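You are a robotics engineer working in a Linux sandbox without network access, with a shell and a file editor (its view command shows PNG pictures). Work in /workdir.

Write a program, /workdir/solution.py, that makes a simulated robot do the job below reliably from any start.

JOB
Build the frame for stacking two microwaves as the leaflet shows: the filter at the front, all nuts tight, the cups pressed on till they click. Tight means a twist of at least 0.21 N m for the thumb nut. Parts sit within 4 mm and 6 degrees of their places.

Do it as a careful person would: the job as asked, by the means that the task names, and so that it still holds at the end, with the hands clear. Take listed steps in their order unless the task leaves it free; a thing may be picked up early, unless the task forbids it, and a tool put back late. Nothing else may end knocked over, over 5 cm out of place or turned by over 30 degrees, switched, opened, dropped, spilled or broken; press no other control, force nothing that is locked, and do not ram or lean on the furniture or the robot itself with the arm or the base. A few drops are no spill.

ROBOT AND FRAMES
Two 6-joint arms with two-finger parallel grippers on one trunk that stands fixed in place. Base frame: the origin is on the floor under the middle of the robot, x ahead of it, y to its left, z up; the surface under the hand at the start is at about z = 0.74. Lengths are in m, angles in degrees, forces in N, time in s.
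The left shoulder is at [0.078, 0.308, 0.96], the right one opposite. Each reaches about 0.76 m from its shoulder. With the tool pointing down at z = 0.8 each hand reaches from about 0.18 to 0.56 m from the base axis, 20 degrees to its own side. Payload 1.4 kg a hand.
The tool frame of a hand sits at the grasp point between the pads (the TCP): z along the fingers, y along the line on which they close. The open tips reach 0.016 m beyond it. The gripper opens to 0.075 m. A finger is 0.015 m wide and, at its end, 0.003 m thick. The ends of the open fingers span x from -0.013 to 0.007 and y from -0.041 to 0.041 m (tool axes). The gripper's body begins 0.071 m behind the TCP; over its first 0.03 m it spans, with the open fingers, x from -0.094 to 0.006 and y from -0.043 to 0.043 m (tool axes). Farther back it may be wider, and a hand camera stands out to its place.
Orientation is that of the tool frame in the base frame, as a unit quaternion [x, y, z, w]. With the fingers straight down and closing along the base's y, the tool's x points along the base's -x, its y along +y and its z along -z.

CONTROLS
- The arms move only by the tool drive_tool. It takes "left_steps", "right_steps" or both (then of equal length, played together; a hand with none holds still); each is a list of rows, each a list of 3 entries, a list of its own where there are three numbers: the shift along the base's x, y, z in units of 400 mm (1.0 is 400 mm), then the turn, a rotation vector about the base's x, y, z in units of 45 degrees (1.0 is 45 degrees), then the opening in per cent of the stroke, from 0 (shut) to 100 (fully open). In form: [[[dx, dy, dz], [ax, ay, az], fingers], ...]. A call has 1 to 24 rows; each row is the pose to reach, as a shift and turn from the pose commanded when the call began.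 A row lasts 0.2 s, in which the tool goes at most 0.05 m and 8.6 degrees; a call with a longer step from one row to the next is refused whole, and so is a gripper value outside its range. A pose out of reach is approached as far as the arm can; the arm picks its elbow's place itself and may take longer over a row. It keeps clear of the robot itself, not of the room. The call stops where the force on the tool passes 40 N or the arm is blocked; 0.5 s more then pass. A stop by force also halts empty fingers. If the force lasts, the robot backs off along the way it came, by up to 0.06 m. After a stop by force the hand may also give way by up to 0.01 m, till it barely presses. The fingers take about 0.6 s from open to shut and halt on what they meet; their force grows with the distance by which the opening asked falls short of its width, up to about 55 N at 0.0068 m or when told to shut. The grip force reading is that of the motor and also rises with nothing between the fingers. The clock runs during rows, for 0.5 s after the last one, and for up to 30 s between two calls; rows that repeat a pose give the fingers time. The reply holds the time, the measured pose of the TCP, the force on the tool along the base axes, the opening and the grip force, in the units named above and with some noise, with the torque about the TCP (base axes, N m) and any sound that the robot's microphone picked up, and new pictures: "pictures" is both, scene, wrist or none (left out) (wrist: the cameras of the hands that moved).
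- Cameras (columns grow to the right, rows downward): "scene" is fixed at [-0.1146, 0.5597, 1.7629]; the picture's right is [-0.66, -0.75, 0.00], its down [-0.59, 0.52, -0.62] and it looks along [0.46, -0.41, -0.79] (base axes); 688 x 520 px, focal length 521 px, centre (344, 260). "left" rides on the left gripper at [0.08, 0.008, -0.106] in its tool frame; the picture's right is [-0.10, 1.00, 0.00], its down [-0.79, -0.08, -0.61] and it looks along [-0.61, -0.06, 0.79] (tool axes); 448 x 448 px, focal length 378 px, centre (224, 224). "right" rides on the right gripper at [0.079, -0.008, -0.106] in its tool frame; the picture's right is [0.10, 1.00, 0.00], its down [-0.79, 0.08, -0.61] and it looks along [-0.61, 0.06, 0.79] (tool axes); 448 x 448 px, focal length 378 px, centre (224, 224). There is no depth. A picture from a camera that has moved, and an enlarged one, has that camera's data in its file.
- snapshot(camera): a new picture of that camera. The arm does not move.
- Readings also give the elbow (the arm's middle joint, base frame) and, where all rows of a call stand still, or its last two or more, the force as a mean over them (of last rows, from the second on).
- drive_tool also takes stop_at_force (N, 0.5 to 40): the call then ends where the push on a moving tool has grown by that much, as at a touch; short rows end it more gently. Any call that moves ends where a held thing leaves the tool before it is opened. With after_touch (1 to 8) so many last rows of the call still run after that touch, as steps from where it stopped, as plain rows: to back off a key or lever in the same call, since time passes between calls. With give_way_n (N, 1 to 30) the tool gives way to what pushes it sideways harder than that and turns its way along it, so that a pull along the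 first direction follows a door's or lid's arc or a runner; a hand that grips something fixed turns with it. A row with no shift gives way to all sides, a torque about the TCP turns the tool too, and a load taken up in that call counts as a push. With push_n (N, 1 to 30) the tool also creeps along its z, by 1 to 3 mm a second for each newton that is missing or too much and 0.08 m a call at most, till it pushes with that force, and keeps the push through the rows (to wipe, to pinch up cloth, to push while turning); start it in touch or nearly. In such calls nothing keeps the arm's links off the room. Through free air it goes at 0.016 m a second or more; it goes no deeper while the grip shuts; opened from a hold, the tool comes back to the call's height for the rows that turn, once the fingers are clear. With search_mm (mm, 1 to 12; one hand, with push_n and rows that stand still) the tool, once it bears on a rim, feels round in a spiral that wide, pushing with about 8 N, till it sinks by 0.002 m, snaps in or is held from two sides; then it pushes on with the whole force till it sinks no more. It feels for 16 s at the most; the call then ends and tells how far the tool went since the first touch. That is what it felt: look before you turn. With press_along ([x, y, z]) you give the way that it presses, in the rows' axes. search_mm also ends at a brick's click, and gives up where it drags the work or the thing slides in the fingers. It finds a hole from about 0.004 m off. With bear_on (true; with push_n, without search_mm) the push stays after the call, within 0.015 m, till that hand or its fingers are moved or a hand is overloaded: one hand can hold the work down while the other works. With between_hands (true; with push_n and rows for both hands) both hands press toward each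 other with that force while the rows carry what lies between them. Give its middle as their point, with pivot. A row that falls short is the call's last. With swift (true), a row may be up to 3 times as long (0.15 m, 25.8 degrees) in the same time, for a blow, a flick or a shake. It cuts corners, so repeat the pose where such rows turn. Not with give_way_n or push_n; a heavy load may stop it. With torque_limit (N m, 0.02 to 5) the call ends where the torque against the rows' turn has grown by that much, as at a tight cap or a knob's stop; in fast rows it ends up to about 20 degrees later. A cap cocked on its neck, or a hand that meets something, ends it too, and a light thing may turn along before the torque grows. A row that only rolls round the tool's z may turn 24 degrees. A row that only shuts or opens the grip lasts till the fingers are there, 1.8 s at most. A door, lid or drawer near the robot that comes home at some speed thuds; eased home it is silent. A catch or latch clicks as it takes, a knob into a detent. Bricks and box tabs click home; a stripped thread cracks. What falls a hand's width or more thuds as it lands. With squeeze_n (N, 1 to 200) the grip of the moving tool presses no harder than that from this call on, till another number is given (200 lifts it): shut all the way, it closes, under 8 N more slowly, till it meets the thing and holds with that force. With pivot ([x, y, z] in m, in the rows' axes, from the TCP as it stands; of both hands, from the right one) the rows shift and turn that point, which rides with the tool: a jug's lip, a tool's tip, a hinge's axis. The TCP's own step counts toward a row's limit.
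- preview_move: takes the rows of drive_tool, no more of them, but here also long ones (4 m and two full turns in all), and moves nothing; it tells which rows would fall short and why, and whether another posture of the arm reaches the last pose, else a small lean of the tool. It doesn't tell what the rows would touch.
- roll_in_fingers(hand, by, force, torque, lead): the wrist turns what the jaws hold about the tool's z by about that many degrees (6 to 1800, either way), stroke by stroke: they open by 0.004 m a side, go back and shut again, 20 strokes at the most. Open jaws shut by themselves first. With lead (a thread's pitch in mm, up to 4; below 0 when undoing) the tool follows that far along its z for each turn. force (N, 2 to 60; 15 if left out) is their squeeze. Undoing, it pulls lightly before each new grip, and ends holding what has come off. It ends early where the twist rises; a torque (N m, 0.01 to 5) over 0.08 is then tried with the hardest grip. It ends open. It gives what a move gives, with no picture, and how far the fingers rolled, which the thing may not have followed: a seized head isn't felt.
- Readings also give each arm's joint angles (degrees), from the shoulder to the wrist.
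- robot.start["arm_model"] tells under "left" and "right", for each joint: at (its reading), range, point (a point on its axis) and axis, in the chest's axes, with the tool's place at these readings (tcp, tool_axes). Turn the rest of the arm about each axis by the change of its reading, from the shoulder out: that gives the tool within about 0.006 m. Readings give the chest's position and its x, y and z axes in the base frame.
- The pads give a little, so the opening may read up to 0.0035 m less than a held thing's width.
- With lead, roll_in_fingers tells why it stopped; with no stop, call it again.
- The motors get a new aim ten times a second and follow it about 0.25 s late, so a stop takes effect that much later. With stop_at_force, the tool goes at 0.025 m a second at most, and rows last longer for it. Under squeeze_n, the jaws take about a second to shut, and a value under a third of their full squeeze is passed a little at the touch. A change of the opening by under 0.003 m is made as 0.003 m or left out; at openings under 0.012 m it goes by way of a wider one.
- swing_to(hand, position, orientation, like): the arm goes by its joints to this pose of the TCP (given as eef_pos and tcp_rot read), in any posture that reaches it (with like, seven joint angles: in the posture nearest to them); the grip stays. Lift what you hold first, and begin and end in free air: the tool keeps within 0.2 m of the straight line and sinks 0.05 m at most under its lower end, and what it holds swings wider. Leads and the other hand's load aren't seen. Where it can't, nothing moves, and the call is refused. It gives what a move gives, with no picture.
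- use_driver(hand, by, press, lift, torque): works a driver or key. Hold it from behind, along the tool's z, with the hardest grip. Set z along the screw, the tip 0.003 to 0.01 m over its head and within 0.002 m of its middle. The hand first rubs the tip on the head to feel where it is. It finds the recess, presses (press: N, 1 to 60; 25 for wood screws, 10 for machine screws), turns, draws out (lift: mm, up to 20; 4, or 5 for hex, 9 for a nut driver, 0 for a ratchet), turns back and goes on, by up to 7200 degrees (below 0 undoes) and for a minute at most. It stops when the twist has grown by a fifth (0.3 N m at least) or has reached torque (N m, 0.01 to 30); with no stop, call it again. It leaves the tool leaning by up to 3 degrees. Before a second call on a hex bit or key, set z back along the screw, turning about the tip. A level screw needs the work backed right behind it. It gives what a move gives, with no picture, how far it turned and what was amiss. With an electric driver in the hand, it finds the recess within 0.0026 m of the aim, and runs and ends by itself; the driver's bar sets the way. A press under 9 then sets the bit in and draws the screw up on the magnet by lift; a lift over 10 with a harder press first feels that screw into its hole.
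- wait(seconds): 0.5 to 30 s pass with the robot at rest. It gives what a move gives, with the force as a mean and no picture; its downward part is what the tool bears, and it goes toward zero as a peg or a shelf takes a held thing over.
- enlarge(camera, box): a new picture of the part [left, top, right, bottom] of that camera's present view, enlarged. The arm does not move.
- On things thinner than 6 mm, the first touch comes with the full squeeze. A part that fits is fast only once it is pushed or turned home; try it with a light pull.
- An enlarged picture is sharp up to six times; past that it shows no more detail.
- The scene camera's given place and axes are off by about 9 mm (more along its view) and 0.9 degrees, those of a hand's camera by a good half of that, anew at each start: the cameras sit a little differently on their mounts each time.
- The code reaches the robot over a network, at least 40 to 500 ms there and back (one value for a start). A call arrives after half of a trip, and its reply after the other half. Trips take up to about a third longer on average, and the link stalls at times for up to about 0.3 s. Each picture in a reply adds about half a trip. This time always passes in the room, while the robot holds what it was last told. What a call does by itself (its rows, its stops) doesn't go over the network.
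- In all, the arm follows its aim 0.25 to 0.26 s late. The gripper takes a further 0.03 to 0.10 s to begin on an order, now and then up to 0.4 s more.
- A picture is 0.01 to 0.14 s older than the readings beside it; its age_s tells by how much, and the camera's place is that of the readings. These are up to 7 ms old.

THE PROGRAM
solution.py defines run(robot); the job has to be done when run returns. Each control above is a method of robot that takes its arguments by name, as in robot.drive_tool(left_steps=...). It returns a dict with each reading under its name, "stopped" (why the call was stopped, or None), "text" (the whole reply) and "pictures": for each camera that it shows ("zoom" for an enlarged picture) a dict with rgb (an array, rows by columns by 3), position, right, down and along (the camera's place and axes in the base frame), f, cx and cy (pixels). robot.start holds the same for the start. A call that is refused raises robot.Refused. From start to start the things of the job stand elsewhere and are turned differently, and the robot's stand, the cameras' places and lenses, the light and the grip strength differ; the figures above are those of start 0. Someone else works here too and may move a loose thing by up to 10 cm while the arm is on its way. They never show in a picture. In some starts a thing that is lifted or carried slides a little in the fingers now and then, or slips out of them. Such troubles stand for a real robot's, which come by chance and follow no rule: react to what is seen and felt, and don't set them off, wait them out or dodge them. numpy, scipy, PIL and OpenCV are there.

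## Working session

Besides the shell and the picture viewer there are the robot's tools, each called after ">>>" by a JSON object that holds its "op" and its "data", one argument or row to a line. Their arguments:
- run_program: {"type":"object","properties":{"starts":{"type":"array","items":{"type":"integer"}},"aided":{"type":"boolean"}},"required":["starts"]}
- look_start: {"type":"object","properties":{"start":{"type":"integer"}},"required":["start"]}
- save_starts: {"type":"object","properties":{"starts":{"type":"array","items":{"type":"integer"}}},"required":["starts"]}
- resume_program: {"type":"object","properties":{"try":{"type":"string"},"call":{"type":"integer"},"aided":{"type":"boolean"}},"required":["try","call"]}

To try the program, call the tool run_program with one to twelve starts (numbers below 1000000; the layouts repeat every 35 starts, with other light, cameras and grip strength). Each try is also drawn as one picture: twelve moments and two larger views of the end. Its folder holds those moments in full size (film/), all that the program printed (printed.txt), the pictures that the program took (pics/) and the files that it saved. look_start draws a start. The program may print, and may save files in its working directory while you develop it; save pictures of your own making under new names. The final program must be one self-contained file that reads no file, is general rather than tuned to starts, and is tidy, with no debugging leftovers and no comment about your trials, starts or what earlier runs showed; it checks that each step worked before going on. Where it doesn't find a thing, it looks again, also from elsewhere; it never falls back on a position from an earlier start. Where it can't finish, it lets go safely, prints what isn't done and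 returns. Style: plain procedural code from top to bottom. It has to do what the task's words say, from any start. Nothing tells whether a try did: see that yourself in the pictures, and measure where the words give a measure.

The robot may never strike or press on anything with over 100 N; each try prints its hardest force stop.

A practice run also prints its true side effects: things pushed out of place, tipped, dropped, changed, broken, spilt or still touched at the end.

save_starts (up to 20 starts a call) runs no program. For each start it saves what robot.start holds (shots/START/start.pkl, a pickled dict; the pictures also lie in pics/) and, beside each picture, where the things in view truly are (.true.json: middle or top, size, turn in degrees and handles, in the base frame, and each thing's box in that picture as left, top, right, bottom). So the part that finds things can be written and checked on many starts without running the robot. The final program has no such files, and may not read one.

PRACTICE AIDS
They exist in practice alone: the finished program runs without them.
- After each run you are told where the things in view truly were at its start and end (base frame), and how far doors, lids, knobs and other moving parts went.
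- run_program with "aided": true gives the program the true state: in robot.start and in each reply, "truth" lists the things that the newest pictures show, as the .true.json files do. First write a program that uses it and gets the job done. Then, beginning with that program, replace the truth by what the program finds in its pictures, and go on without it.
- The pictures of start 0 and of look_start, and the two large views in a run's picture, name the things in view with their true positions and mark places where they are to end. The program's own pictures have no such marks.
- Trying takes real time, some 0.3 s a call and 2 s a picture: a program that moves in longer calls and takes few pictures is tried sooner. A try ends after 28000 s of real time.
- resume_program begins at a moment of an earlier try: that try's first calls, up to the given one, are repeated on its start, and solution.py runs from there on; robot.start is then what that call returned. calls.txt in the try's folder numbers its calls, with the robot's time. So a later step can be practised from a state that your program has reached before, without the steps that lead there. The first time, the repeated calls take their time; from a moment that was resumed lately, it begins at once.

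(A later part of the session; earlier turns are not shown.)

>>> {"op": "run_program", "data": {
  "starts": [0],
  "aided": true
}}

```text
start 0: the program ran to its end; ended at 4 s after 13 calls; force stops 0; side effects: none; picture: runs/004_start0/film.png
truly, at the start (base frame, m): stacking plate middle [0.495, 0.01, 0.781], turned -89.0 degrees; air filter middle [0.263, 0.022, 0.772], turned -94.0 degrees; short vent panel middle [0.488, 0.4, 0.772], turned 0.0 degrees; top rail middle [0.497, 0.325, 0.768], turned -90.0 degrees; rear stop middle [0.444, 0.512, 0.772], turned -13.0 degrees; corner pillar middle [0.485, 0.642, 0.765], turned 26.0 degrees; corner pillar middle [0.642, 0.497, 0.765], turned -77.0 degrees; long vent panel middle [0.706, -0.015, 0.772], turned -93.0 degrees; short vent panel middle [0.506, -0.382, 0.772], turned -2.0 degrees; top rail middle [0.518, -0.307, 0.768], turned -92.0 degrees; rear stop middle [0.259, -0.616, 0.764], turned -58.0 degrees; corner pillar middle [0.284, -0.382, 0.765], turned 95.0 degrees; corner pillar middle [0.461, -0.655, 0.765], turned 165.0 degrees; thumb nut middle [0.318, 0.565, 0.755], turned -48.0 degrees; foot cup middle [0.502, 0.556, 0.757], turned -90.0 degrees; thumb nut middle [0.394, 0.549, 0.755], turned 10.0 degrees
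truly, at the end (base frame, m): stacking plate middle [0.495, 0.01, 0.781], turned -89.0 degrees; air filter middle [0.263, 0.022, 0.772], turned -94.0 degrees; short vent panel middle [0.488, 0.4, 0.772], turned 0.0 degrees; top rail middle [0.497, 0.325, 0.768], turned -90.0 degrees; rear stop middle [0.444, 0.512, 0.772], turned -13.0 degrees; corner pillar middle [0.485, 0.642, 0.765], turned 26.0 degrees; corner pillar middle [0.642, 0.497, 0.765], turned -77.0 degrees; long vent panel middle [0.706, -0.015, 0.772], turned -93.0 degrees; short vent panel middle [0.506, -0.382, 0.772], turned -2.0 degrees; top rail middle [0.518, -0.307, 0.768], turned -92.0 degrees; rear stop middle [0.259, -0.616, 0.764], turned -58.0 degrees; corner pillar middle [0.284, -0.382, 0.765], turned 95.0 degrees; corner pillar middle [0.461, -0.655, 0.765], turned 165.0 degrees; thumb nut middle [0.318, 0.565, 0.755], turned -48.0 degrees; foot cup middle [0.502, 0.556, 0.757], turned -90.0 degrees; thumb nut middle [0.394, 0.549, 0.755], turned 10.0 degrees
/workdir/runs/004_start0 ['.link', 'solution.py', 'printed.txt', 'pics'] True 2
left move [0.45 0.25 1.  ] err [-23.3  27.9  -4.4] [-0.11 -1.83 -0.11] None [-5.2, 0.4, -2.4] [3.1, 31.2, 0.0, 60.9, 86.1, 90.0, 3.0]
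t: 1.8
left_eef_pos: [0.4267, 0.2779, 0.9956]
left_tcp_rot: [0.001, 1.0, -0.001, 0.016]
left_contact_force: [-5.2, 0.4, -2.4]
left_wrist_torque: [-0.02, -0.14, -0.04]
left_opening: 0.075
left_gripper_force: 0.0
left_joint angles: [3.1, 31.2, 0.0, 60.9, 86.1, 90.0, 3.0]
left_elbow: [0.2161, 0.2919, 1.1859]
left hand out of reach, approached as far as the arm can: row 6 (row 6: joint 4 at its end (1 is at the shoulder); short by 0.007 m and 0.0 degrees)
right_eef_pos: [0.2328, -0.4939, 1.0171]
right_tcp_rot: [0.001, 1.0, -0.005, -0.001]
right_contact_force: [0.7, -0.3, -0.3]
right_wrist_torque: [0.02, -0.03, 0.02]
right_opening: 0.075
right_gripper_force: 0.1
right_joint angles: [-41.5, 4.2, 0.0, 91.8, 83.6, 90.5, -41.5]
right_elbow: [0.09, -0.3258, 1.223]
left joints allow a turn about the tool's z of: [120.0, -120.0]
chest position: [0.0, 0.0, 0.96]
chest axes: [[1.0, 0.0, 0.0], [0.0, 1.0, 0.0], [0.0, 0.0, 1.0]]
left move [0.58 0.05 0.98] err [-54.4 100.5  13.7] [-1.02  6.09  4.24] None [-8.6, 2.1, -4.8] [17.5, 49.8, 0.0, 29.4, 81.7, 92.1, 11.7]
```

```bash
cd /workdir; ls runs/004_start0/pics; cat > dev/mont.py <<'EOF'
import sys
from PIL import Image, ImageDraw
def mont(files, out, cols=3, scale=1.0):
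    ims=[Image.open(f).convert('RGB') for f in files]
    if scale!=1: ims=[m.resize((int(m.width*scale),int(m.height*scale)),Image.LANCZOS) for m in ims]
    w=max(m.width for m in ims); h=max(m.height for m in ims)
    rows=(len(ims)+cols-1)//cols
    W=Image.new('RGB',(w*min(cols,len(ims)),h*rows))
    for i,m in enumerate(ims):
        d=ImageDraw.Draw(m); d.text((3,3),files[i].split('/')[-1],fill=(255,255,0))
        W.paste(m,(w*(i%cols),h*(i//cols)))
    W.save(out)
if __name__=='__main__':
    mont(sys.argv[4:], sys.argv[1], int(sys.argv[2]), float(sys.argv[3]))
EOF
python3 dev/mont.py m.png 3 1 runs/004_start0/pics/00[1-9]*.png
```

```text
000_left.json
000_left.png
000_right.json
000_right.png
000_scene.json
000_scene.png
003_left.json
003_left.png
004_zoom.json
004_zoom.png
005_zoom.json
005_zoom.png
006_zoom.json
006_zoom.png
007_zoom.json
007_zoom.png
008_zoom.json
008_zoom.png
009_zoom.json
009_zoom.png
010_zoom.json
010_zoom.png
011_zoom.json
011_zoom.png
012_zoom.json
012_zoom.png
013_scene.json
013_scene.png
```

View /workdir/m.png

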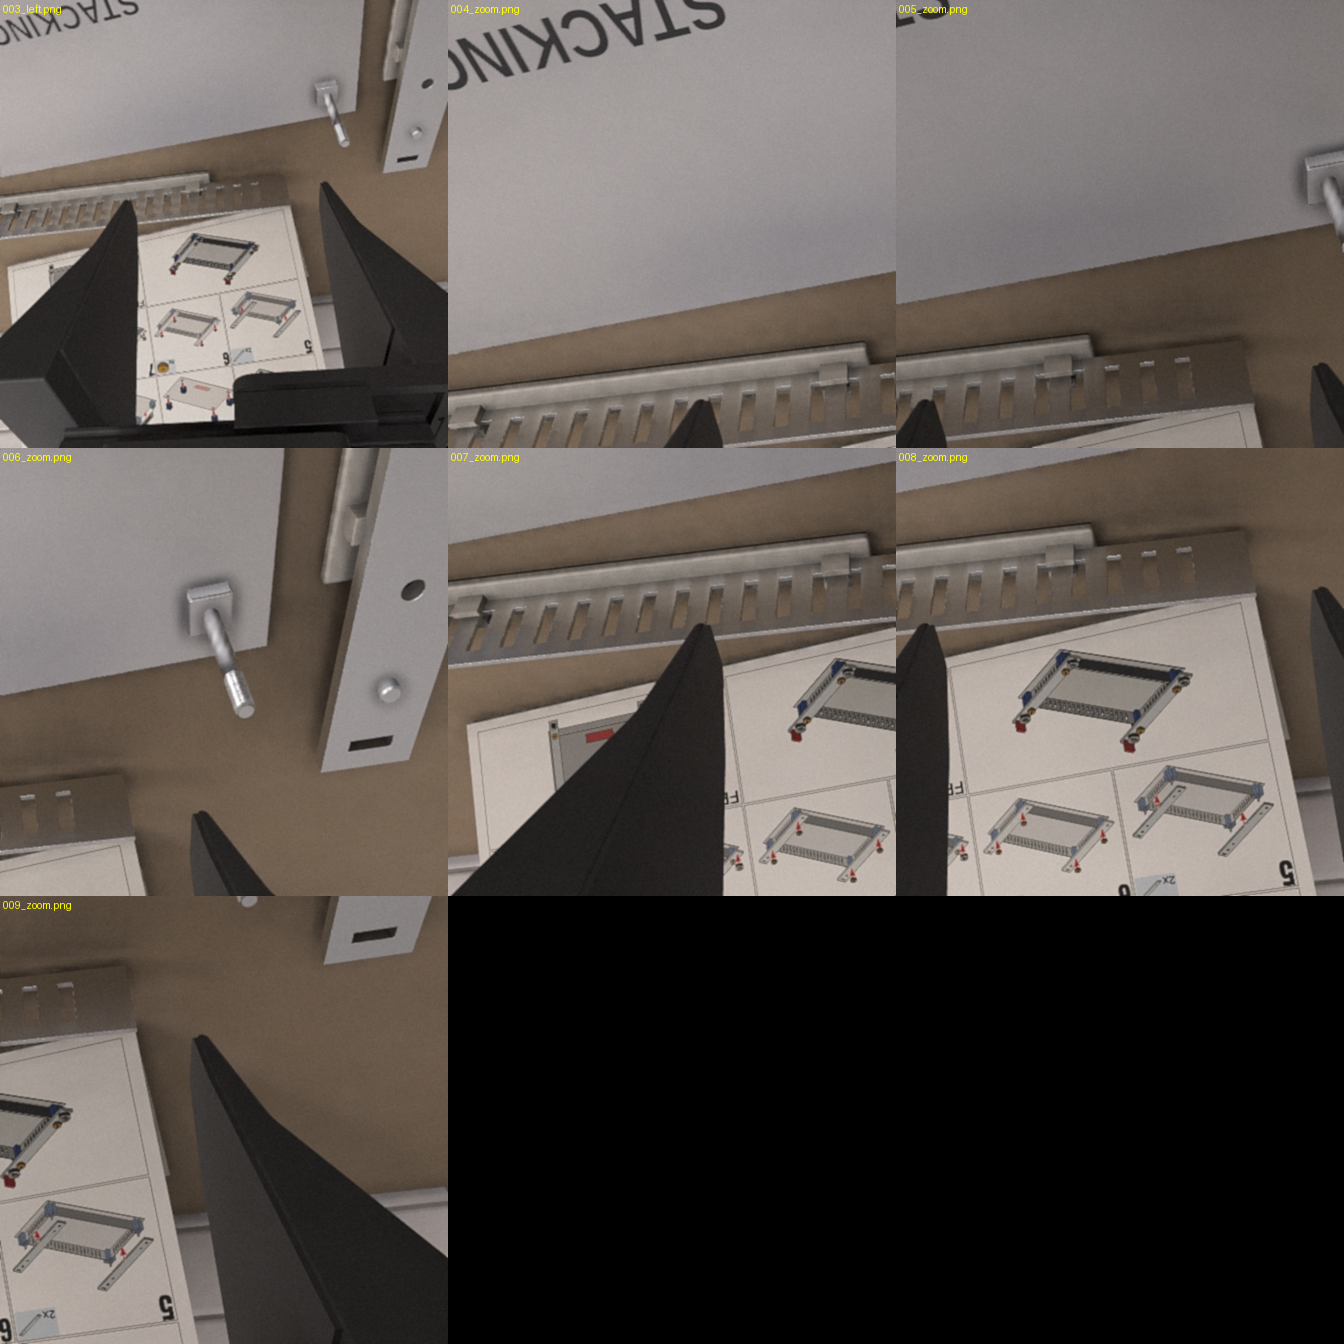

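```bash
cd /workdir; cat > dev/tab.py <<'EOF'
import json, pickle, numpy as np
def truth(s):
    out={}
    for c in ('scene','left','right'):
        for t in json.load(open(f'/workdir/shots/{s}/pics/000_{c}.true.json'))['things']:
            out[(t['name'],tuple(t['centre']))]=t
    return list(out.values())
if __name__=='__main__':
  from collections import defaultdict
  D=defaultdict(list)
  for s in range(20):
    for t in truth(s): D[t['name']].append((s,t))
  for n,l in D.items():
    print(n, l[0][1]['size'], set(tuple(t['size']) for s,t in l), set(k for s,t in l for k in t))
    by=defaultdict(list)
    for s,t in l: by[s].append(t)
    for s in by: print('  ',s,' | '.join('%.3f %.3f z%.3f %4d%s'%(t['centre'][0],t['centre'][1],t['foot_top_z'][0],t['yaw'],' T%d'%t['tilt'] if t['tilt'] else '') for t in by[s]))
EOF
python3 dev/tab.py
```

```text
stacking plate [0.52, 0.32, 0.083] {(0.52, 0.32, 0.083)} {'box', 'centre', 'foot_top_z', 'tilt', 'size', 'name', 'yaw'}
   0 0.495 0.010 z0.740  -89
   1 0.438 0.003 z0.740  -86
   2 0.449 -0.008 z0.740  -90
   3 0.450 0.118 z0.740  -91
   4 0.425 -0.010 z0.740  -89
   5 0.450 0.091 z0.740  -89
   6 0.412 0.018 z0.740  -90
   7 0.394 0.052 z0.740  -87
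   8 0.477 0.050 z0.740  -89
   9 0.450 0.002 z0.740  -93
   10 0.450 0.002 z0.740  -88
   11 0.435 -0.005 z0.740  -91
   12 0.490 0.092 z0.740  -88
   13 0.441 0.005 z0.740  -88
   14 0.430 0.112 z0.740  -92
   15 0.429 -0.091 z0.740  -92
   16 0.374 -0.004 z0.740  -91
   17 0.434 0.096 z0.740  -92
   18 0.399 -0.037 z0.740  -89
   19 0.449 -0.041 z0.740  -88
air filter [0.43, 0.003, 0.048] {(0.43, 0.003, 0.048)} {'box', 'centre', 'foot_top_z', 'tilt', 'size', 'name', 'yaw'}
   0 0.263 0.022 z0.748  -94
   1 0.215 0.063 z0.748  -95
   2 0.212 -0.106 z0.748  -91
   3 0.217 0.097 z0.748  -94
   4 0.223 -0.045 z0.748  -92
   5 0.223 0.111 z0.748  -95
   6 0.182 0.015 z0.748  -88
   7 0.185 0.109 z0.748  -89
   8 0.272 -0.027 z0.748  -87
   9 0.228 -0.063 z0.748  -82
   10 0.212 -0.039 z0.748  -89
   11 0.230 0.014 z0.748  -92
   12 0.267 0.011 z0.748  -92
   13 0.230 0.049 z0.748  -85
   14 0.205 0.096 z0.748  -89
   15 0.208 -0.093 z0.748  -92
   16 0.175 -0.062 z0.748  -93
   17 0.206 0.058 z0.748  -91
   19 0.216 -0.039 z0.748  -92
short vent panel [0.23, 0.003, 0.048] {(0.23, 0.003, 0.048)} {'box', 'centre', 'foot_top_z', 'tilt', 'size', 'name', 'yaw'}
   0 0.488 0.400 z0.748    0 | 0.506 -0.382 z0.748   -2
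   1 0.492 0.398 z0.748   -2 | 0.466 -0.396 z0.748   -2
   2 0.395 0.383 z0.748    3 | 0.487 -0.410 z0.748   -2
   3 0.438 0.503 z0.748   -1 | 0.465 -0.281 z0.748   -3
   4 0.442 0.386 z0.748   -2 | 0.330 -0.410 z0.748   -2
   5 0.439 0.489 z0.748   -1 | 0.414 -0.297 z0.748   -2
   6 0.309 0.407 z0.748    0 | 0.456 -0.383 z0.748    7
   7 0.372 0.461 z0.748    1 | 0.379 -0.342 z0.748   -1
   8 0.525 0.439 z0.748    0 | 0.609 -0.339 z0.748   -1
   9 0.448 0.393 z0.748    0 | 0.387 -0.403 z0.748   -3
   10 0.351 0.401 z0.748   -2 | 0.430 -0.388 z0.748    0
   11 0.413 0.405 z0.748   -2 | 0.422 -0.410 z0.748    1
   12 0.469 0.492 z0.748    1 | 0.504 -0.295 z0.748   -1
   13 0.503 0.395 z0.748    1 | 0.392 -0.408 z0.748    2
   14 0.438 0.500 z0.748    0 | 0.395 -0.292 z0.748   -7
   15 0.438 0.300 z0.748    0 | 0.412 -0.488 z0.748   -2
   16 0.499 0.393 z0.748    0 | 0.360 -0.402 z0.748   -3
   17 0.409 0.499 z0.748    0 | 0.440 -0.297 z0.748   -1
   18 0.393 0.357 z0.748   -1 | 0.396 -0.436 z0.748    5
   19 0.452 0.359 z0.748   -1 | 0.454 -0.442 z0.748    0
top rail [0.045, 0.437, 0.017] {(0.045, 0.437, 0.017)} {'box', 'centre', 'foot_top_z', 'tilt', 'size', 'name', 'yaw'}
   0 0.497 0.325 z0.760  -90 | 0.518 -0.307 z0.760  -92
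   1 0.497 0.322 z0.760  -92 | 0.478 -0.321 z0.760  -92
   2 0.408 0.308 z0.760  -87 | 0.498 -0.335 z0.760  -92
   3 0.446 0.427 z0.760  -91 | 0.477 -0.206 z0.760  -93
   4 0.448 0.310 z0.760  -92 | 0.341 -0.336 z0.760  -92
   5 0.446 0.414 z0.760  -91 | 0.425 -0.223 z0.760  -92
   6 0.318 0.332 z0.760  -90 | 0.455 -0.308 z0.760  -83
   7 0.382 0.386 z0.760  -89 | 0.388 -0.267 z0.760  -91
   8 0.534 0.364 z0.760  -90 | 0.618 -0.264 z0.760  -91
   9 0.456 0.318 z0.760  -90 | 0.399 -0.329 z0.760  -93
   10 0.356 0.326 z0.760  -92 | 0.439 -0.314 z0.760  -90
   11 0.418 0.329 z0.760  -92 | 0.429 -0.335 z0.760  -89
   12 0.478 0.417 z0.760  -89 | 0.514 -0.220 z0.760  -91
   13 0.514 0.321 z0.760  -89 | 0.398 -0.333 z0.760  -88
   14 0.446 0.425 z0.760  -90 | 0.413 -0.219 z0.760  -97
   15 0.447 0.225 z0.760  -90 | 0.423 -0.413 z0.760  -92
   16 0.507 0.318 z0.760  -90 | 0.373 -0.327 z0.760  -93
   17 0.418 0.424 z0.760  -90 | 0.450 -0.222 z0.760  -91
   18 0.400 0.282 z0.760  -91 | 0.398 -0.361 z0.760  -85
   19 0.459 0.284 z0.760  -91 | 0.462 -0.367 z0.760  -90
rear stop [0.036, 0.014, 0.049] {(0.036, 0.014, 0.049)} {'box', 'centre', 'foot_top_z', 'tilt', 'size', 'name', 'yaw'}
   0 0.444 0.512 z0.748  -13 | 0.259 -0.616 z0.740  -58
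   1 0.770 0.434 z0.740    3 | 0.222 -0.556 z0.740  -29
   2 0.695 0.276 z0.740 -124 | 0.597 -0.553 z0.740  -91
   3 0.534 0.652 z0.748  -46 | 0.313 -0.279 z0.740  168 T90
   4 0.585 0.562 z0.740    7 | 0.626 -0.424 z0.740   81
   5 0.711 0.353 z0.740  147 | 0.673 -0.339 z0.740  173
   6 0.558 0.532 z0.740 -140
   7 0.290 0.685 z0.740  -68 | 0.656 -0.177 z0.740  142
   8 0.709 0.533 z0.740 -145 | 0.521 -0.534 z0.740    1
   9 0.457 0.606 z0.740   74 | 0.306 -0.650 z0.740  -40
   10 0.513 0.551 z0.748  173 | 0.603 -0.572 z0.748 -170
   11 0.652 0.275 z0.740    4 | 0.669 -0.517 z0.740   16
   12 0.546 0.557 z0.748  -27 | 0.441 -0.526 z0.740 -141
   13 0.578 0.538 z0.740  102 | 0.613 -0.475 z0.740   -5
   14 0.686 0.557 z0.740  -38 | 0.487 -0.577 z0.740  104
   15 0.581 0.377 z0.748  141 | 0.596 -0.556 z0.740   -3 T90
   16 0.154 0.513 z0.740 -173
   17 0.214 0.567 z0.740   29 | 0.642 -0.321 z0.740  -50
   18 0.220 0.364 z0.740   -1 | 0.186 -0.667 z0.740 -155
   19 0.526 0.569 z0.740   -6 T90 | 0.375 -0.673 z0.740 -155
corner pillar [0.04, 0.04, 0.05] {(0.04, 0.04, 0.05)} {'box', 'centre', 'foot_top_z', 'tilt', 'size', 'name', 'yaw'}
   0 0.485 0.642 z0.740   26 | 0.642 0.497 z0.740  -77 | 0.284 -0.382 z0.740   95 | 0.461 -0.655 z0.740  165
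   1 0.219 0.579 z0.740 -117 | 0.315 0.467 z0.748   24 | 0.489 -0.636 z0.740  -14 | 0.311 -0.641 z0.740  -34
   2 0.240 0.462 z0.740  -68 | 0.350 0.683 z0.740 -157 | 0.275 -0.642 z0.740   -1 | 0.686 -0.455 z0.740  177
   3 0.232 0.554 z0.740 -104 | 0.330 0.759 z0.740  -15 | 0.359 -0.519 z0.740  147 | 0.748 -0.264 z0.740   10
   4 0.613 0.462 z0.740   73 | 0.354 0.623 z0.740  -34 | 0.652 -0.507 z0.740  153 | 0.625 -0.607 z0.740   95
   5 0.368 0.733 z0.740  146 | 0.269 0.525 z0.740    2 T14 | 0.419 -0.522 z0.740 -150 | 0.354 -0.538 z0.740   -6
   6 0.443 0.623 z0.740   86 | 0.254 0.466 z0.748    6 | 0.183 -0.346 z0.740 -152 | 0.578 -0.454 z0.740 -104
   7 0.157 0.506 z0.740  172 | 0.447 0.686 z0.740 -119 | 0.470 -0.564 z0.740    6 | 0.329 -0.602 z0.740   80
   8 0.315 0.603 z0.748  104 | 0.324 0.459 z0.740  -28 | 0.685 -0.465 z0.740   71 | 0.353 -0.548 z0.740 -164
   9 0.230 0.399 z0.740  134 | 0.267 0.470 z0.740    5 | 0.219 -0.651 z0.740  154 | 0.702 -0.513 z0.740  128
   10 0.355 0.637 z0.740  -99 | 0.283 0.635 z0.740  124 | 0.336 -0.670 z0.740  170 | 0.226 -0.394 z0.740   11
   11 0.287 0.525 z0.740 -107 T12 | 0.429 0.635 z0.740   27 | 0.491 -0.586 z0.740  117 T11 | 0.621 -0.419 z0.740  -85
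   12 0.326 0.775 z0.740  120 | 0.511 0.732 z0.740   46 | 0.503 -0.545 z0.740   13 | 0.720 -0.464 z0.740    8
   13 0.245 0.365 z0.740 -117 | 0.489 0.648 z0.740 -116 | 0.326 -0.609 z0.740  -92 | 0.586 -0.605 z0.740  153
   14 0.245 0.566 z0.740 -141 T10 | 0.400 0.733 z0.740 -144 | 0.487 -0.383 z0.748 -150 | 0.391 -0.563 z0.740  -97
   15 0.613 0.463 z0.740   42 T11 | 0.211 0.329 z0.740   93 | 0.455 -0.728 z0.740 -148 | 0.611 -0.483 z0.740  171
   16 0.223 0.347 z0.740 -120 | 0.602 0.469 z0.740  166 | 0.174 -0.529 z0.740  -63 | 0.484 -0.587 z0.740 -125 T10
   17 0.305 0.752 z0.740   -7 | 0.718 0.495 z0.740 -157 | 0.240 -0.304 z0.740    2 | 0.341 -0.513 z0.740  166
   18 0.588 0.443 z0.740   81 | 0.585 0.572 z0.740   33 | 0.397 -0.704 z0.740 -101 | 0.625 -0.515 z0.740  164
   19 0.255 0.358 z0.740   60 | 0.445 0.567 z0.740   24 | 0.278 -0.448 z0.740 -178 | 0.553 -0.634 z0.740  -23 T20
long vent panel [0.43, 0.003, 0.048] {(0.43, 0.003, 0.048)} {'box', 'centre', 'foot_top_z', 'tilt', 'size', 'name', 'yaw'}
   0 0.706 -0.015 z0.748  -93
   1 0.662 -0.039 z0.748  -92
   2 0.666 0.004 z0.748  -80
   3 0.670 0.140 z0.748  -89
   4 0.670 -0.067 z0.748  -85
   5 0.680 0.054 z0.748  -83
   6 0.625 0.003 z0.748  -92
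   7 0.639 0.078 z0.748  -93
   8 0.713 0.064 z0.748  -89
   9 0.668 -0.047 z0.748  -84
   10 0.674 -0.001 z0.748  -89
   11 0.636 -0.024 z0.748  -90
   12 0.717 0.067 z0.748  -92
   13 0.655 0.022 z0.748  -89
   14 0.638 0.145 z0.748  -94
   15 0.668 -0.094 z0.748  -97
   16 0.613 -0.015 z0.748  -84
   17 0.665 0.080 z0.748  -89
   18 0.624 -0.007 z0.748  -92
   19 0.678 -0.009 z0.748  -90
thumb nut [0.029, 0.029, 0.015] {(0.029, 0.029, 0.015)} {'centre', 'foot_top_z', 'tilt', 'size', 'name', 'yaw'}
   0 0.318 0.565 z0.748  -48 | 0.394 0.549 z0.748   10
   1 0.298 0.537 z0.748  -90 | 0.369 0.555 z0.748   13
   2 0.362 0.559 z0.748  -99 | 0.411 0.545 z0.748  -92
   3 0.310 0.645 z0.748  -91 | 0.375 0.644 z0.748  -91
   4 0.238 0.510 z0.740   91 | 0.349 0.544 z0.748  -27 T3
   5 0.237 0.643 z0.740   21 | 0.363 0.637 z0.748  -90
   6 0.182 0.461 z0.740  165 | 0.313 0.537 z0.748  -90
   7 0.229 0.603 z0.748 -152 | 0.313 0.587 z0.748  -90
   8 0.364 0.670 z0.748   -6 | 0.430 0.640 z0.747 -134 T3
   9 0.348 0.517 z0.748  -90 | 0.413 0.517 z0.748  -90
   10 0.298 0.537 z0.748  -90 | 0.363 0.537 z0.748  -90
   11 0.356 0.532 z0.748  138 | 0.404 0.540 z0.748  -92
   12 0.275 0.635 z0.748 -165 | 0.374 0.640 z0.748   36
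   13 0.235 0.578 z0.740  172 | 0.345 0.535 z0.748   43
   14 0.302 0.643 z0.748  -95 | 0.367 0.637 z0.748  -95
   15 0.304 0.453 z0.737   93 T33 | 0.424 0.457 z0.748    1 T3
   16 0.248 0.537 z0.748  -90 | 0.313 0.537 z0.748  -90
   17 0.312 0.632 z0.748  -89 | 0.377 0.633 z0.748  -89
   18 0.150 0.486 z0.748   61 | 0.238 0.497 z0.748  -85
   19 0.298 0.487 z0.748  -90 | 0.363 0.487 z0.748  -90
foot cup [0.04, 0.04, 0.018] {(0.04, 0.04, 0.018)} {'centre', 'foot_top_z', 'tilt', 'size', 'name', 'yaw'}
   0 0.502 0.556 z0.748  -90
   1 0.442 0.543 z0.748   24
   2 0.501 0.544 z0.748  -92
   3 0.446 0.658 z0.748 -127
   4 0.453 0.540 z0.748  -90
   5 0.468 0.653 z0.748   99
   6 0.403 0.540 z0.748  -90 | 0.403 0.470 z0.748  -90
   7 0.403 0.590 z0.748  -90
   8 0.506 0.621 z0.748 -102
   9 0.510 0.512 z0.748  -42
   10 0.453 0.540 z0.748  -90
   11 0.494 0.541 z0.748  -92
   12 0.454 0.628 z0.748  -89
   13 0.434 0.539 z0.748  127
   14 0.457 0.633 z0.748  -95
   15 0.512 0.479 z0.748  -13
   16 0.403 0.540 z0.748  -90 | 0.403 0.470 z0.748  -90
   17 0.442 0.647 z0.748  111
   18 0.327 0.508 z0.748  -85 | 0.324 0.431 z0.748  -97
   19 0.441 0.503 z0.748   82
```

```bash
cd /workdir; python3 dev/mont.py m.png 3 1 shots/{6,7,8,9,10,11}/pics/000_scene.png; python3 dev/mont.py m2.png 3 1 shots/{12,14,15,16,18,19}/pics/000_scene.png
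cat > dev/kin.py <<'EOF'
import numpy as np, pickle
from scipy.spatial.transform import Rotation as Rot
d=pickle.load(open('/workdir/shots/0/start.pkl','rb'))
M=d['arm_model']
def fk(m,q):
    R=np.eye(3); t=np.zeros(3)
    for i in range(7):
        if i==2: continue
        a=np.array(m['axis'][i]); a/=np.linalg.norm(a); p=np.array(m['point'][i])
        Ri=Rot.from_rotvec(a*np.radians(q[i]-m['at'][i])).as_matrix()
        t=t+R@(p-Ri@p); R=R@Ri
    return t+R@np.array(m['tcp'])+[0,0,.96], R@np.array(m['tool_axes']).T
if __name__=='__main__':
    for h in ('left','right'):
        m=M[h]
        # zero pose geometry
        q=[0,0,0,90,90,90,0]
        R=np.eye(3); t=np.zeros(3)
        for i in range(7):
            if i==2: continue
            a=np.array(m['axis'][i]); a/=np.linalg.norm(a); p=np.array(m['point'][i])
            print(h,i,np.round(t+R@p,4),np.round(R@a,4))
            Ri=Rot.from_rotvec(a*np.radians(q[i]-m['at'][i])).as_matrix()
            t=t+R@(p-Ri@p); R=R@Ri
        print(np.round(fk(m,q)[0],4)); print(np.round(fk(m,q)[1],4))
    print(fk(M['left'],[3.1, 31.2, 0.0, 60.9, 86.1, 90.0, 3.0]))
    for s in range(1,6):
        e=pickle.load(open(f'/workdir/shots/{s}/start.pkl','rb'))
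        print(e['chest position'], e['arm_model']['left']['point'][0], np.round(fk(e['arm_model']['left'],[0,0,0,90,90,90,0])[0],4), e['pictures']['left']['f'], e['pictures']['right']['f'], e['pictures']['scene']['f'], e['pictures']['scene']['position'], e['left_eef_pos'], e['right_eef_pos'])
EOF
python3 dev/kin.py
```

```text
left 0 [ 0.06    0.3    -0.0409] [ 0.  0. -1.]
left 1 [ 0.08    0.2999 -0.    ] [0. 1. 0.]
left 3 [0.08  0.3   0.264] [ 0.  1. -0.]
left 4 [0.325  0.2999 0.324 ] [ 0.  1. -0.]
left 5 [0.3645 0.3    0.25  ] [ 1.e+00 -0.e+00 -1.e-04]
left 6 [0.325  0.3    0.2147] [ 1.e-04 -1.e-04  1.e+00]
[0.281  0.3    1.0437]
[[-1.e+00  0.e+00 -1.e-04]
 [-0.e+00  1.e+00  1.e-04]
 [ 1.e-04  1.e-04 -1.e+00]]
right 0 [ 0.06   -0.3    -0.0409] [0. 0. 1.]
right 1 [ 0.08   -0.2999 -0.    ] [-0.  1.  0.]
right 3 [ 0.08  -0.3    0.264] [-0.  1.  0.]
right 4 [ 0.325  -0.2999  0.3241] [-0.  1.  0.]
right 5 [ 0.3645 -0.3     0.25  ] [-1.e+00 -1.e-04 -1.e-04]
right 6 [ 0.325  -0.3     0.2148] [ 2.e-04  1.e-04 -1.e+00]
[ 0.281  -0.3     1.0438]
[[-1.e+00 -1.e-04  2.e-04]
 [-1.e-04  1.e+00  1.e-04]
 [-1.e-04  1.e-04 -1.e+00]]
(array([0.42673276, 0.2778519 , 0.99524646]), array([[-0.99953559,  0.00177104,  0.03124469],
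       [ 0.00168713,  1.00004049, -0.00162108],
       [-0.03124619, -0.00156968, -0.99947889]]))
[0.0, -0.0, 0.9601] [0.06, 0.3, -0.0409] [0.281  0.3    1.0437] 378.3 378.3 714.3 [-0.0969  1.2006  2.2668] [0.2906, 0.4199, 0.9763] [0.227, -0.5016, 0.9772]
[0.0002, 0.0001, 0.96] [0.06, 0.3, -0.0409] [0.281  0.3    1.0437] 378.3 378.3 582.1 [-0.1086  1.0181  1.917 ] [0.2879, 0.4247, 0.9757] [0.2906, -0.1627, 1.0249]
[-0.0, -0.0001, 0.9599] [0.06, 0.3, -0.0409] [0.281  0.2999 1.0436] 378.3 378.3 413.2 [0.1434 0.8744 1.7163] [0.2403, 0.4937, 0.9767] [0.2833, -0.4329, 1.0044]
[0.0001, 0.0, 0.9601] [0.06, 0.3, -0.0409] [0.281  0.3    1.0437] 378.3 378.3 714.3 [-0.111  -1.2017  2.2575] [0.2869, 0.4295, 0.9772] [0.3238, -0.225, 1.0072]
[-0.0001, 0.0001, 0.96] [0.06, 0.3, -0.0409] [0.281  0.3    1.0437] 378.3 378.3 425.0 [-0.0447 -0.442   1.865 ] [0.2716, 0.4534, 0.9757] [0.2943, -0.1572, 1.0106]
```

View /workdir/m2.png

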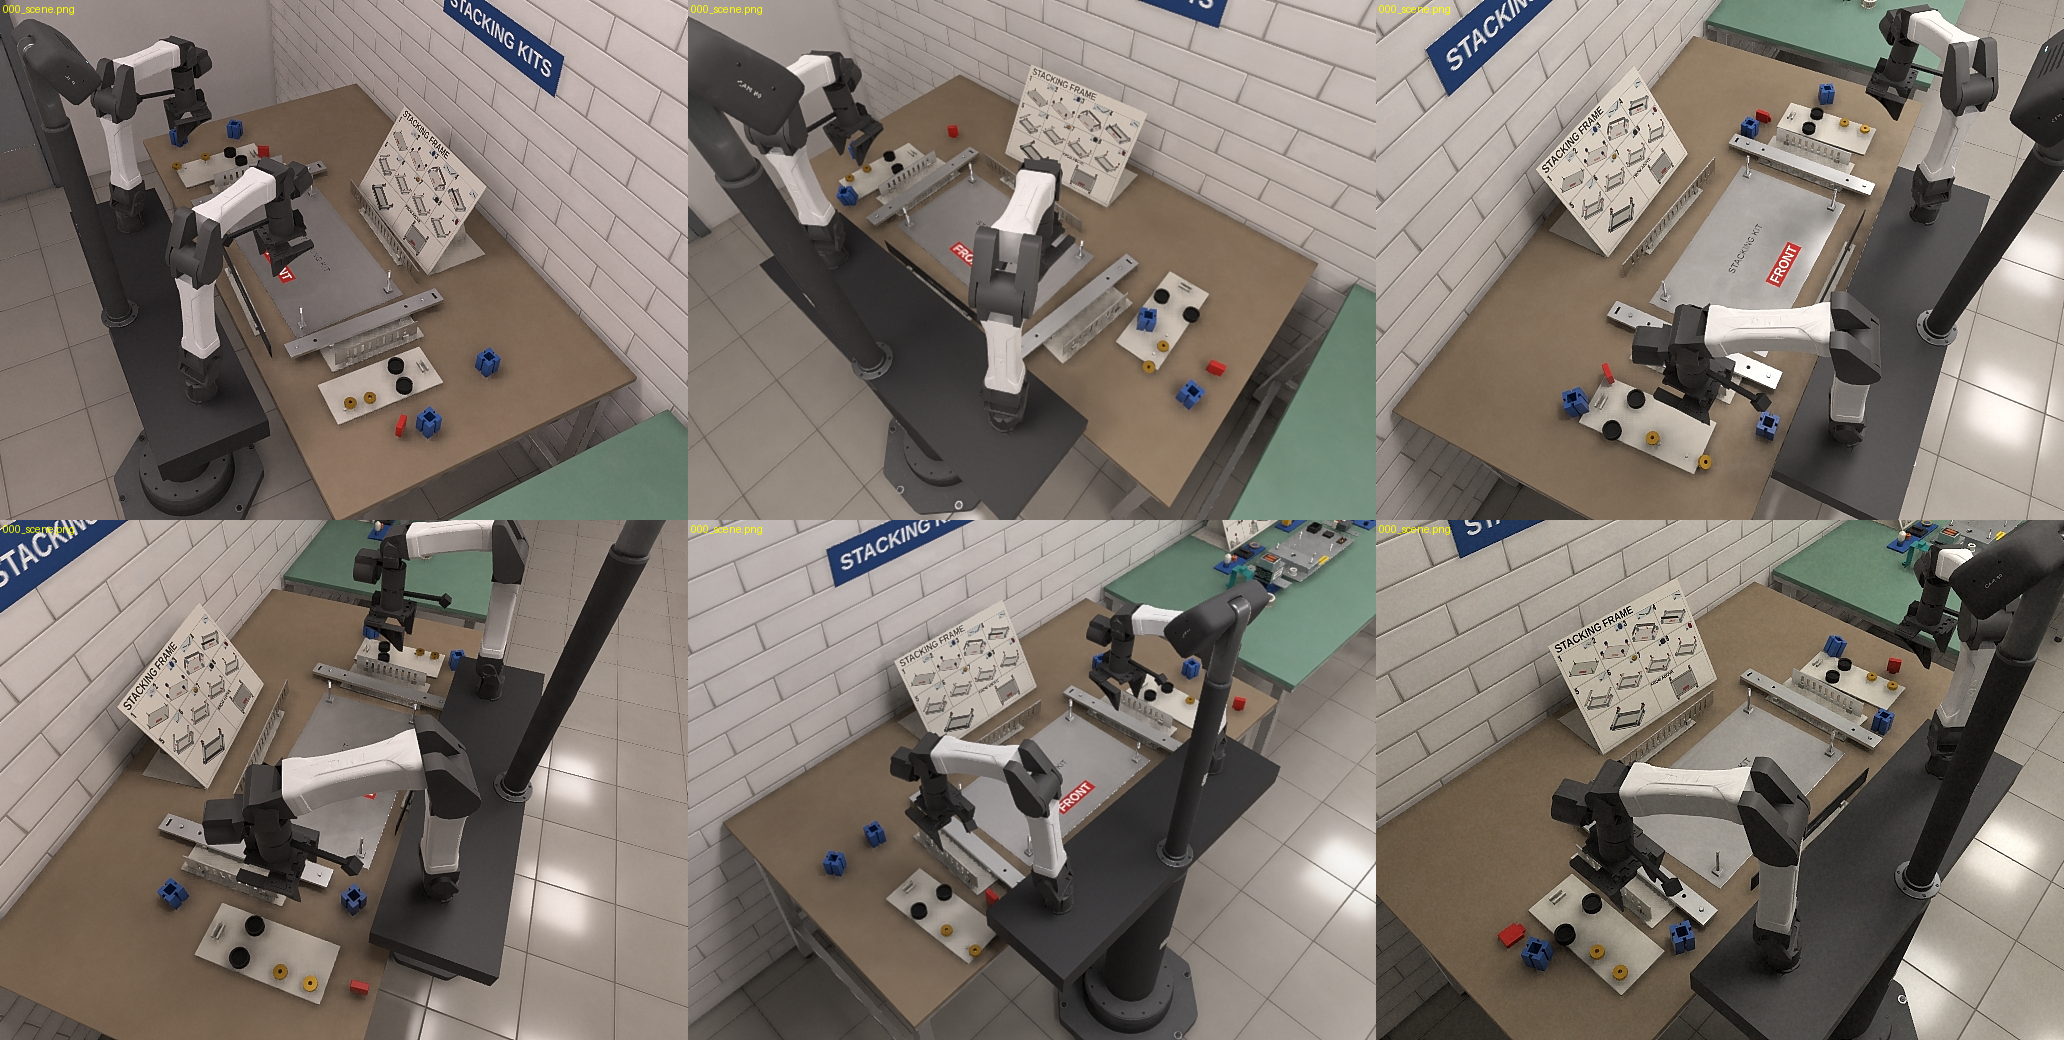

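```bash
cd /workdir; cat > dev/base1.py <<'EOF'
import numpy as np, time, os, sys, pickle
from scipy.spatial.transform import Rotation as Rot
np.set_printoptions(precision=4, suppress=True, linewidth=200)
DOWN = np.diag([-1., 1., -1.])
def Rz(a): return Rot.from_euler('z', a, degrees=True).as_matrix()
def Ry(a): return Rot.from_euler('y', a, degrees=True).as_matrix()
def Rx(a): return Rot.from_euler('x', a, degrees=True).as_matrix()
def tool(yaw=0, tilt=0, side=0): return Rz(yaw)@Rx(side)@Ry(-tilt)@DOWN
SIDE = {'left': 1, 'right': -1}
LO = np.array([-148,-88,2,-88,2,-118.]); HI = np.array([173,118,175,88,178,118.])
def ik(h, p, R):
    s = SIDE[h]
    w = p - 0.044*R[:,0] - 0.1663*R[:,2] - [0.06, 0.3*s, 0.96]
    a = np.arctan2(w[1], w[0])
    Q = Rz(-np.degrees(a))@R
    z = Q[:,2]
    pitch = np.arctan2(z[0], -z[2])
    side = np.arcsin(np.clip(z[1], -1, 1))
    r = np.hypot(w[0], w[1]) - 0.02 - 0.074*np.sin(pitch); hgt = w[2] + 0.074*np.cos(pitch)
    d = np.hypot(r, hgt); l1, l2 = 0.264, np.hypot(0.245, 0.06)
    c = (d*d - l1*l1 - l2*l2)/(2*l1*l2)
    if c > 1: return None
    bend = np.arccos(c)
    q1 = np.arctan2(r, hgt) - np.arctan2(l2*np.sin(bend), l1+l2*np.cos(bend))
    q3 = bend + np.arctan2(0.06, 0.245)
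    q4 = np.pi - pitch - q1 - q3
    M = Rx(-np.degrees(side))@Ry(np.degrees(pitch))@Q@DOWN.T
    roll = np.arctan2(M[1,0], M[0,0])
    return np.degrees([-s*a, q1, q3, q4, np.pi/2 + s*side, s*roll])
def margin(h,p,R):
    q = ik(h,np.array(p,float),R)
    if q is None: return -99
    return min((q-LO).min(), (HI-q).min(), q[2]-14)
S = {}
LOG = []
def note(r):
    if 'left_eef_pos' in r: S['r'] = r
    return r
def pose(h):
    r = S['r']
    return np.array(r[h+'_eef_pos'], float), Rot.from_quat(r[h+'_tcp_rot']).as_matrix()
def joints(h): return np.array(S['r'][h+'_joint angles'])[[0,1,3,4,5,6]]
def fk(h,q):
    s=SIDE[h]
    A=Rz(-s*q[0]); p=np.array([0.06,0.3*s,0.96])+A@[0.02,0,0]
    A=A@Ry(q[1]); p=p+A@[0,0,0.264]
    A=A@Ry(q[2]-90); p=p+A@[0.245,0,0.06]
    A=A@Ry(q[3]-90); p=p+A@[0,0,-0.074]
    A=A@Rx(s*(q[4]-90))@Rz(s*q[5]); p=p+A@[-0.044,0,-0.1663]
    return p, A@DOWN
CMD = {}
def begin(robot):
    note(robot.start)
    for h in SIDE: CMD[h] = pose(h)
def send(robot, h, poses, grip=100, hold=0, **kw):
    poses = list(poses)+[poses[-1]]*hold
    for i in range(0, len(poses), 24):
        p0,R0 = CMD[h]
        rows = [[list((p-p0)/0.4), list(Rot.from_matrix(R@R0.T).as_rotvec(degrees=True)/45), grip] for p,R in poses[i:i+24]]
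        r = note(robot.drive_tool(**{h+'_steps': rows}, **kw))
        CMD[h] = poses[i:i+24][-1]
        if 'out of reach' in r['text'] or r['stopped']: print('!!', r['stopped'], [l for l in r['text'].split('\n') if 'reach' in l or 'clear' in l])
    return r
def line(a, b, step=0.04, astep=7):
    d = b[0]-a[0]; rv = Rot.from_matrix(b[1]@a[1].T).as_rotvec()
    n = int(max(1, np.ceil(np.linalg.norm(d)/step), np.ceil(np.degrees(np.linalg.norm(rv))/astep)))
    return [(a[0]+d*(i+1)/n, Rot.from_rotvec(rv*(i+1)/n).as_matrix()@a[1]) for i in range(n)]
def move(robot, h, p, R, grip=100, step=0.04, astep=7, hold=1, quiet=False, **kw):
    p = np.array(p,float)
    r = send(robot, h, line(CMD[h], (p,R), step, astep), grip, hold, **kw)
    p1, R1 = pose(h)
    if not quiet: print(h, 'move', np.round(p,4), 'm%.0f'%margin(h,p,R), 'err', np.round((p1-p)*1000,1), np.round(Rot.from_matrix(R1@R.T).as_rotvec(degrees=True),2), r[h+'_contact_force'], joints(h), 'dq', np.round(joints(h)-ik(h,p,R),1) if margin(h,p,R)>-99 else None)
    return r
def view_pose(target, dist, R):
    along = R@np.array([-0.61,0,0.79])
    return np.array(target)-along*(dist-0.133), R
def proj(c, P):
    d = np.array(P,float)-c['position']
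    return np.array([c['cx']+c['f']*(d@c['right'])/(d@c['along']), c['cy']+c['f']*(d@c['down'])/(d@c['along'])]).T
def zoom(robot, cam, x, y, w):
    x = int(np.clip(x-w/2, 0, 448-w)); y = int(np.clip(y-w/2, 0, 448-w))
    return robot.enlarge(camera=cam, box=[x,y,x+w,y+w])['pictures']['zoom']
EOF
cat > /tmp/t.py <<'EOF'
exec(open('/workdir/dev/base1.py').read())
sys.path.insert(0,'/workdir/dev')
import kin
rng=np.random.default_rng(0)
for h in SIDE:
  for i in range(3):
    q=np.array([rng.uniform(-50,50),rng.uniform(0,60),rng.uniform(30,100),rng.uniform(20,80),rng.uniform(60,120),rng.uniform(-90,90)])
    p,R=kin.fk(kin.M[h],np.insert(q,2,0))
    print(np.round(ik(h,p,R)-q,2), (fk(h,q)[0]-p)*1000, np.abs(fk(h,q)[1]-R).max())
print('min tilt for radial dist (cols) and z (rows), margin 4')
ds=np.arange(0.1,0.76,0.04)
print('      ',' '.join('%4.2f'%d for d in ds))
for z in (0.76,0.8,0.85,0.9,0.95,1.0,1.05):
    lo=[];hi=[]
    for d in ds:
        ok=[t for t in range(-60,91,2) if margin('left',[0.06+d,0.3,z],tool(0,t))>4]
        lo.append('%4d'%ok[0] if ok else '   -'); hi.append('%4d'%ok[-1] if ok else '   -')
    print('%.2f lo'%z,' '.join(lo)); print('     hi',' '.join(hi))
EOF
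python3 /tmp/t.py
```

```text
[-0.01  0.02 -0.03  0.02 -0.01  0.01] [-0.0387 -0.0447  0.018 ] 0.00013101964823392098
[ 0.   -0.01  0.01  0.    0.    0.  ] [ 0.0535 -0.0083 -0.0066] 0.00012226439175747061
[-0.    0.01 -0.01  0.01 -0.    0.  ] [-0.022  -0.0174  0.0239] 0.00011470998803564392
[ 0.    0.   -0.01 -0.01 -0.   -0.01] [-0.016  -0.036  -0.0412] 0.00016608626508830826
[ 0.   -0.01  0.   -0.   -0.01 -0.  ] [ 0.0123 -0.0297 -0.0446] 0.0001679128138654673
[-0.    0.01 -0.03  0.01 -0.01 -0.01] [-0.0142  0.0117 -0.0849] 0.00020324328232518285
min tilt for radial dist (cols) and z (rows), margin 4
       0.10 0.14 0.18 0.22 0.26 0.30 0.34 0.38 0.42 0.46 0.50 0.54 0.58 0.62 0.66 0.70 0.74
0.76 lo  -60  -60  -60  -54  -46  -38  -30  -22  -14   -6    4   12   22   32   42   54   70
     hi    6   16   24   34   44   56   60   64   68   72   76   82   86   90   90   90   90
0.80 lo  -60  -60  -58  -50  -42  -34  -28  -20  -12   -4    4   14   24   32   42   54   68
     hi   14   22   30   38   46   56   66   68   72   76   80   84   88   90   90   90   90
0.85 lo  -60  -60  -50  -42  -36  -28  -22  -16   -8   -2    8   16   26   34   44   54   68
     hi   34   38   42   46   52   60   72   76   78   82   84   88   90   90   90   90   90
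0.90 lo  -56  -46  -38  -32  -26  -20  -14  -10   -4    4   12   20   28   38   48   58   70
     hi   40   48   58   58   62   66   76   82   84   86   90   90   90   90   90   90   90
0.95 lo  -24  -24  -22  -18  -14  -10   -6   -2    4   10   16   24   34   42   52   60   74
     hi   46   54   62   72   72   76   84   90   90   90   90   90   90   90   90   90   90
1.00 lo   10    0   -4   -4   -2    0    2    6   10   16   22   30   38   48   56   66   78
     hi   50   60   68   80   84   86   90   90   90   90   90   90   90   90   90   90   90
1.05 lo   30   18   12   10   10   10   12   16   18   24   30   38   46   52   62   70   84
     hi   50   68   76   86   90   90   90   90   90   90   90   90   90   90   90   90   90<string>:23: RuntimeWarning: invalid value encountered in arccos
```

```bash
cd /workdir; cat dev/base1.py > solution.py; cat >> solution.py <<'EOF'
def look(robot,h,target,dist,yaw,tilt,w=150,side=0):
    p,R = view_pose(target,dist,tool(yaw,tilt,side))
    if margin(h,p,R)<2: print('SKIP',target,margin(h,p,R)); return
    move(robot,h,p,R,hold=2)
    c = robot.snapshot(camera=h)['pictures'][h]
    u = proj(c,target)
    if w: zoom(robot,h,u[0],u[1],w)
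    return c
def run(robot):
    begin(robot)
    h='left'
    look(robot,h,[0.485,0.642,0.78],0.22,30,5)
    look(robot,h,[0.444,0.512,0.77],0.22,40,5,120)
    look(robot,h,[0.394,0.549,0.755],0.24,30,-10,80)
    look(robot,h,[0.502,0.556,0.757],0.24,30,10,100)
    look(robot,h,[0.365,0.235,0.785],0.22,-20,5,160)
    look(robot,h,[0.33,0.325,0.775],0.22,0,-10,200)
    look(robot,h,[0.66,0.325,0.775],0.22,0,32,200)
    look(robot,h,[0.625,0.235,0.785],0.22,0,28,160)
    p,R=[0.60,0.10,0.93],tool(-18,48)
    move(robot,h,p,R,grip=0,hold=3)
    robot.snapshot(camera=h)
    p,R=[0.62,0.10,1.02],tool(-18,55)
    move(robot,h,p,R,grip=100,hold=3)
    robot.snapshot(camera=h)
    for y in (0, 75, 150):
        for x in (50,150,250):
            robot.enlarge(camera='left', box=[x, y, x+150, y+150])
    robot.snapshot(camera='scene')
EOF
```

```text
(no output)
```

>>> {"op": "run_program", "data": {
  "starts": [0]
}}

```text
start 0: the program ran to its end; ended at 23 s after 38 calls; force stops 0; side effects: none; picture: runs/005_start0/film.png
truly, at the start (base frame, m): stacking plate middle [0.495, 0.01, 0.781], turned -89.0 degrees; air filter middle [0.263, 0.022, 0.772], turned -94.0 degrees; short vent panel middle [0.488, 0.4, 0.772], turned 0.0 degrees; top rail middle [0.497, 0.325, 0.768], turned -90.0 degrees; rear stop middle [0.444, 0.512, 0.772], turned -13.0 degrees; corner pillar middle [0.485, 0.642, 0.765], turned 26.0 degrees; corner pillar middle [0.642, 0.497, 0.765], turned -77.0 degrees; long vent panel middle [0.706, -0.015, 0.772], turned -93.0 degrees; short vent panel middle [0.506, -0.382, 0.772], turned -2.0 degrees; top rail middle [0.518, -0.307, 0.768], turned -92.0 degrees; rear stop middle [0.259, -0.616, 0.764], turned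 -58.0 degrees; corner pillar middle [0.284, -0.382, 0.765], turned 95.0 degrees; corner pillar middle [0.461, -0.655, 0.765], turned 165.0 degrees; thumb nut middle [0.318, 0.565, 0.755], turned -48.0 degrees; foot cup middle [0.502, 0.556, 0.757], turned -90.0 degrees; thumb nut middle [0.394, 0.549, 0.755], turned 10.0 degrees
truly, at the end (base frame, m): stacking plate middle [0.495, 0.01, 0.781], turned -89.0 degrees; air filter middle [0.263, 0.022, 0.772], turned -94.0 degrees; short vent panel middle [0.488, 0.4, 0.772], turned 0.0 degrees; top rail middle [0.497, 0.325, 0.768], turned -90.0 degrees; rear stop middle [0.444, 0.512, 0.772], turned -13.0 degrees; corner pillar middle [0.485, 0.642, 0.765], turned 26.0 degrees; corner pillar middle [0.642, 0.497, 0.765], turned -77.0 degrees; long vent panel middle [0.706, -0.015, 0.772], turned -93.0 degrees; short vent panel middle [0.506, -0.382, 0.772], turned -2.0 degrees; top rail middle [0.518, -0.307, 0.768], turned -92.0 degrees; rear stop middle [0.259, -0.616, 0.764], turned -58.0 degrees; corner pillar middle [0.284, -0.382, 0.765], turned 95.0 degrees; corner pillar middle [0.461, -0.655, 0.765], turned 165.0 degrees; thumb nut middle [0.318, 0.565, 0.755], turned -48.0 degrees; foot cup middle [0.502, 0.556, 0.757], turned -90.0 degrees; thumb nut middle [0.394, 0.549, 0.755], turned 10.0 degrees
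left move [0.434  0.6126 0.8438] m14 err [ 0.1 -0.9  2.7] [ 0.6  -0.06 -0.51] [-7.0, -6.3, -0.6] [-39.1  63.1  38.3  73.2  89.6  -9.5] dq [ 0.2 -1.3  1.9 -1.1  0.4 -0.2]
left move [0.3989 0.4742 0.8338] m40 err [-0.2 -0.8 -4.1] [-0.69  0.97 -0.33] [1.8, 1.8, -1.4] [-28.   36.3  90.9  49.1  90.9  11.6] dq [ 0.1  1.3 -1.   0.9 -0.1 -0.2]
left move [0.351  0.5242 0.8496] m17 err [-0.8 -2.1  2.4] [ 0.12 -0.58  0.15] [-2.6, -2.4, -0.1] [-36.3  44.4  74.8  70.2  90.8  -6.1] dq [ 0.1 -1.2  1.4 -0.7 -0.3  0.2]
left move [0.4336 0.5165 0.8289] m41 err [-3.1  0.4 -2.4] [-0.27  0.79 -0.1 ] [1.1, 1.0, -0.2] [-30.3  42.   81.5  47.2  90.   -0.4] dq [-0.2  0.3 -0.   0.4  0.  -0.3]
left move [0.3097 0.2551 0.8488] m47 err [ 1.   1.  -3.1] [-0.05  0.    0.05] [2.4, 0.2, 0.1] [ 10.9   9.1 126.1  39.8  89.1  -9. ] dq [-0.3  0.5  0.2 -0.8 -0.1 -0.2]
left move [0.2897 0.325  0.8519] m33 err [-1.2 -0.7  0.6] [-0.13 -0.48 -0.22] [-1.5, -0.9, 0.0] [ -4.7  16.9 118.   54.6  90.7  -4.9] dq [ 0.  -0.7  0.7 -0.4 -0.1 -0.2]
left move [0.5786 0.325  0.8052] m71 err [-1.5  1.4  3.7] [0.38 0.09 0.35] [-2.6, 0.2, 0.2] [-3.1 43.9 86.7 17.4 88.9 -2.5] dq [-0.  -0.6  0.1  0.5  0.5  0.1]
left move [0.5459 0.235  0.8208] m65 err [-1.2 -2.8 -3.8] [-0.22  0.23 -0.53] [2.0, -0.3, -0.6] [ 8.5 40.3 89.6 22.5 93.5  7.2] dq [ 0.2  0.4  0.2 -0.4 -0.4 -0.1]
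left move [0.6  0.1  0.93] m63 err [-1.3  2.2 -5.9] [0.53 0.8  0.42] [0.6, -0.8, 0.2] [20.7 37.5 77.7 17.8 92.5  2. ] dq [-0.1  0.5  0.2  0.3  0.4  0.1]
left move [0.62 0.1  1.02] m51 err [ 2.4 -1.3 -9.6] [0.28 0.89 0.3 ] [-0.3, -1.0, -0.7] [20.2 36.4 64.  25.5 91.9  1.4] dq [ 0.2  1.4 -0.7  0.2  0.2  0.2]
```

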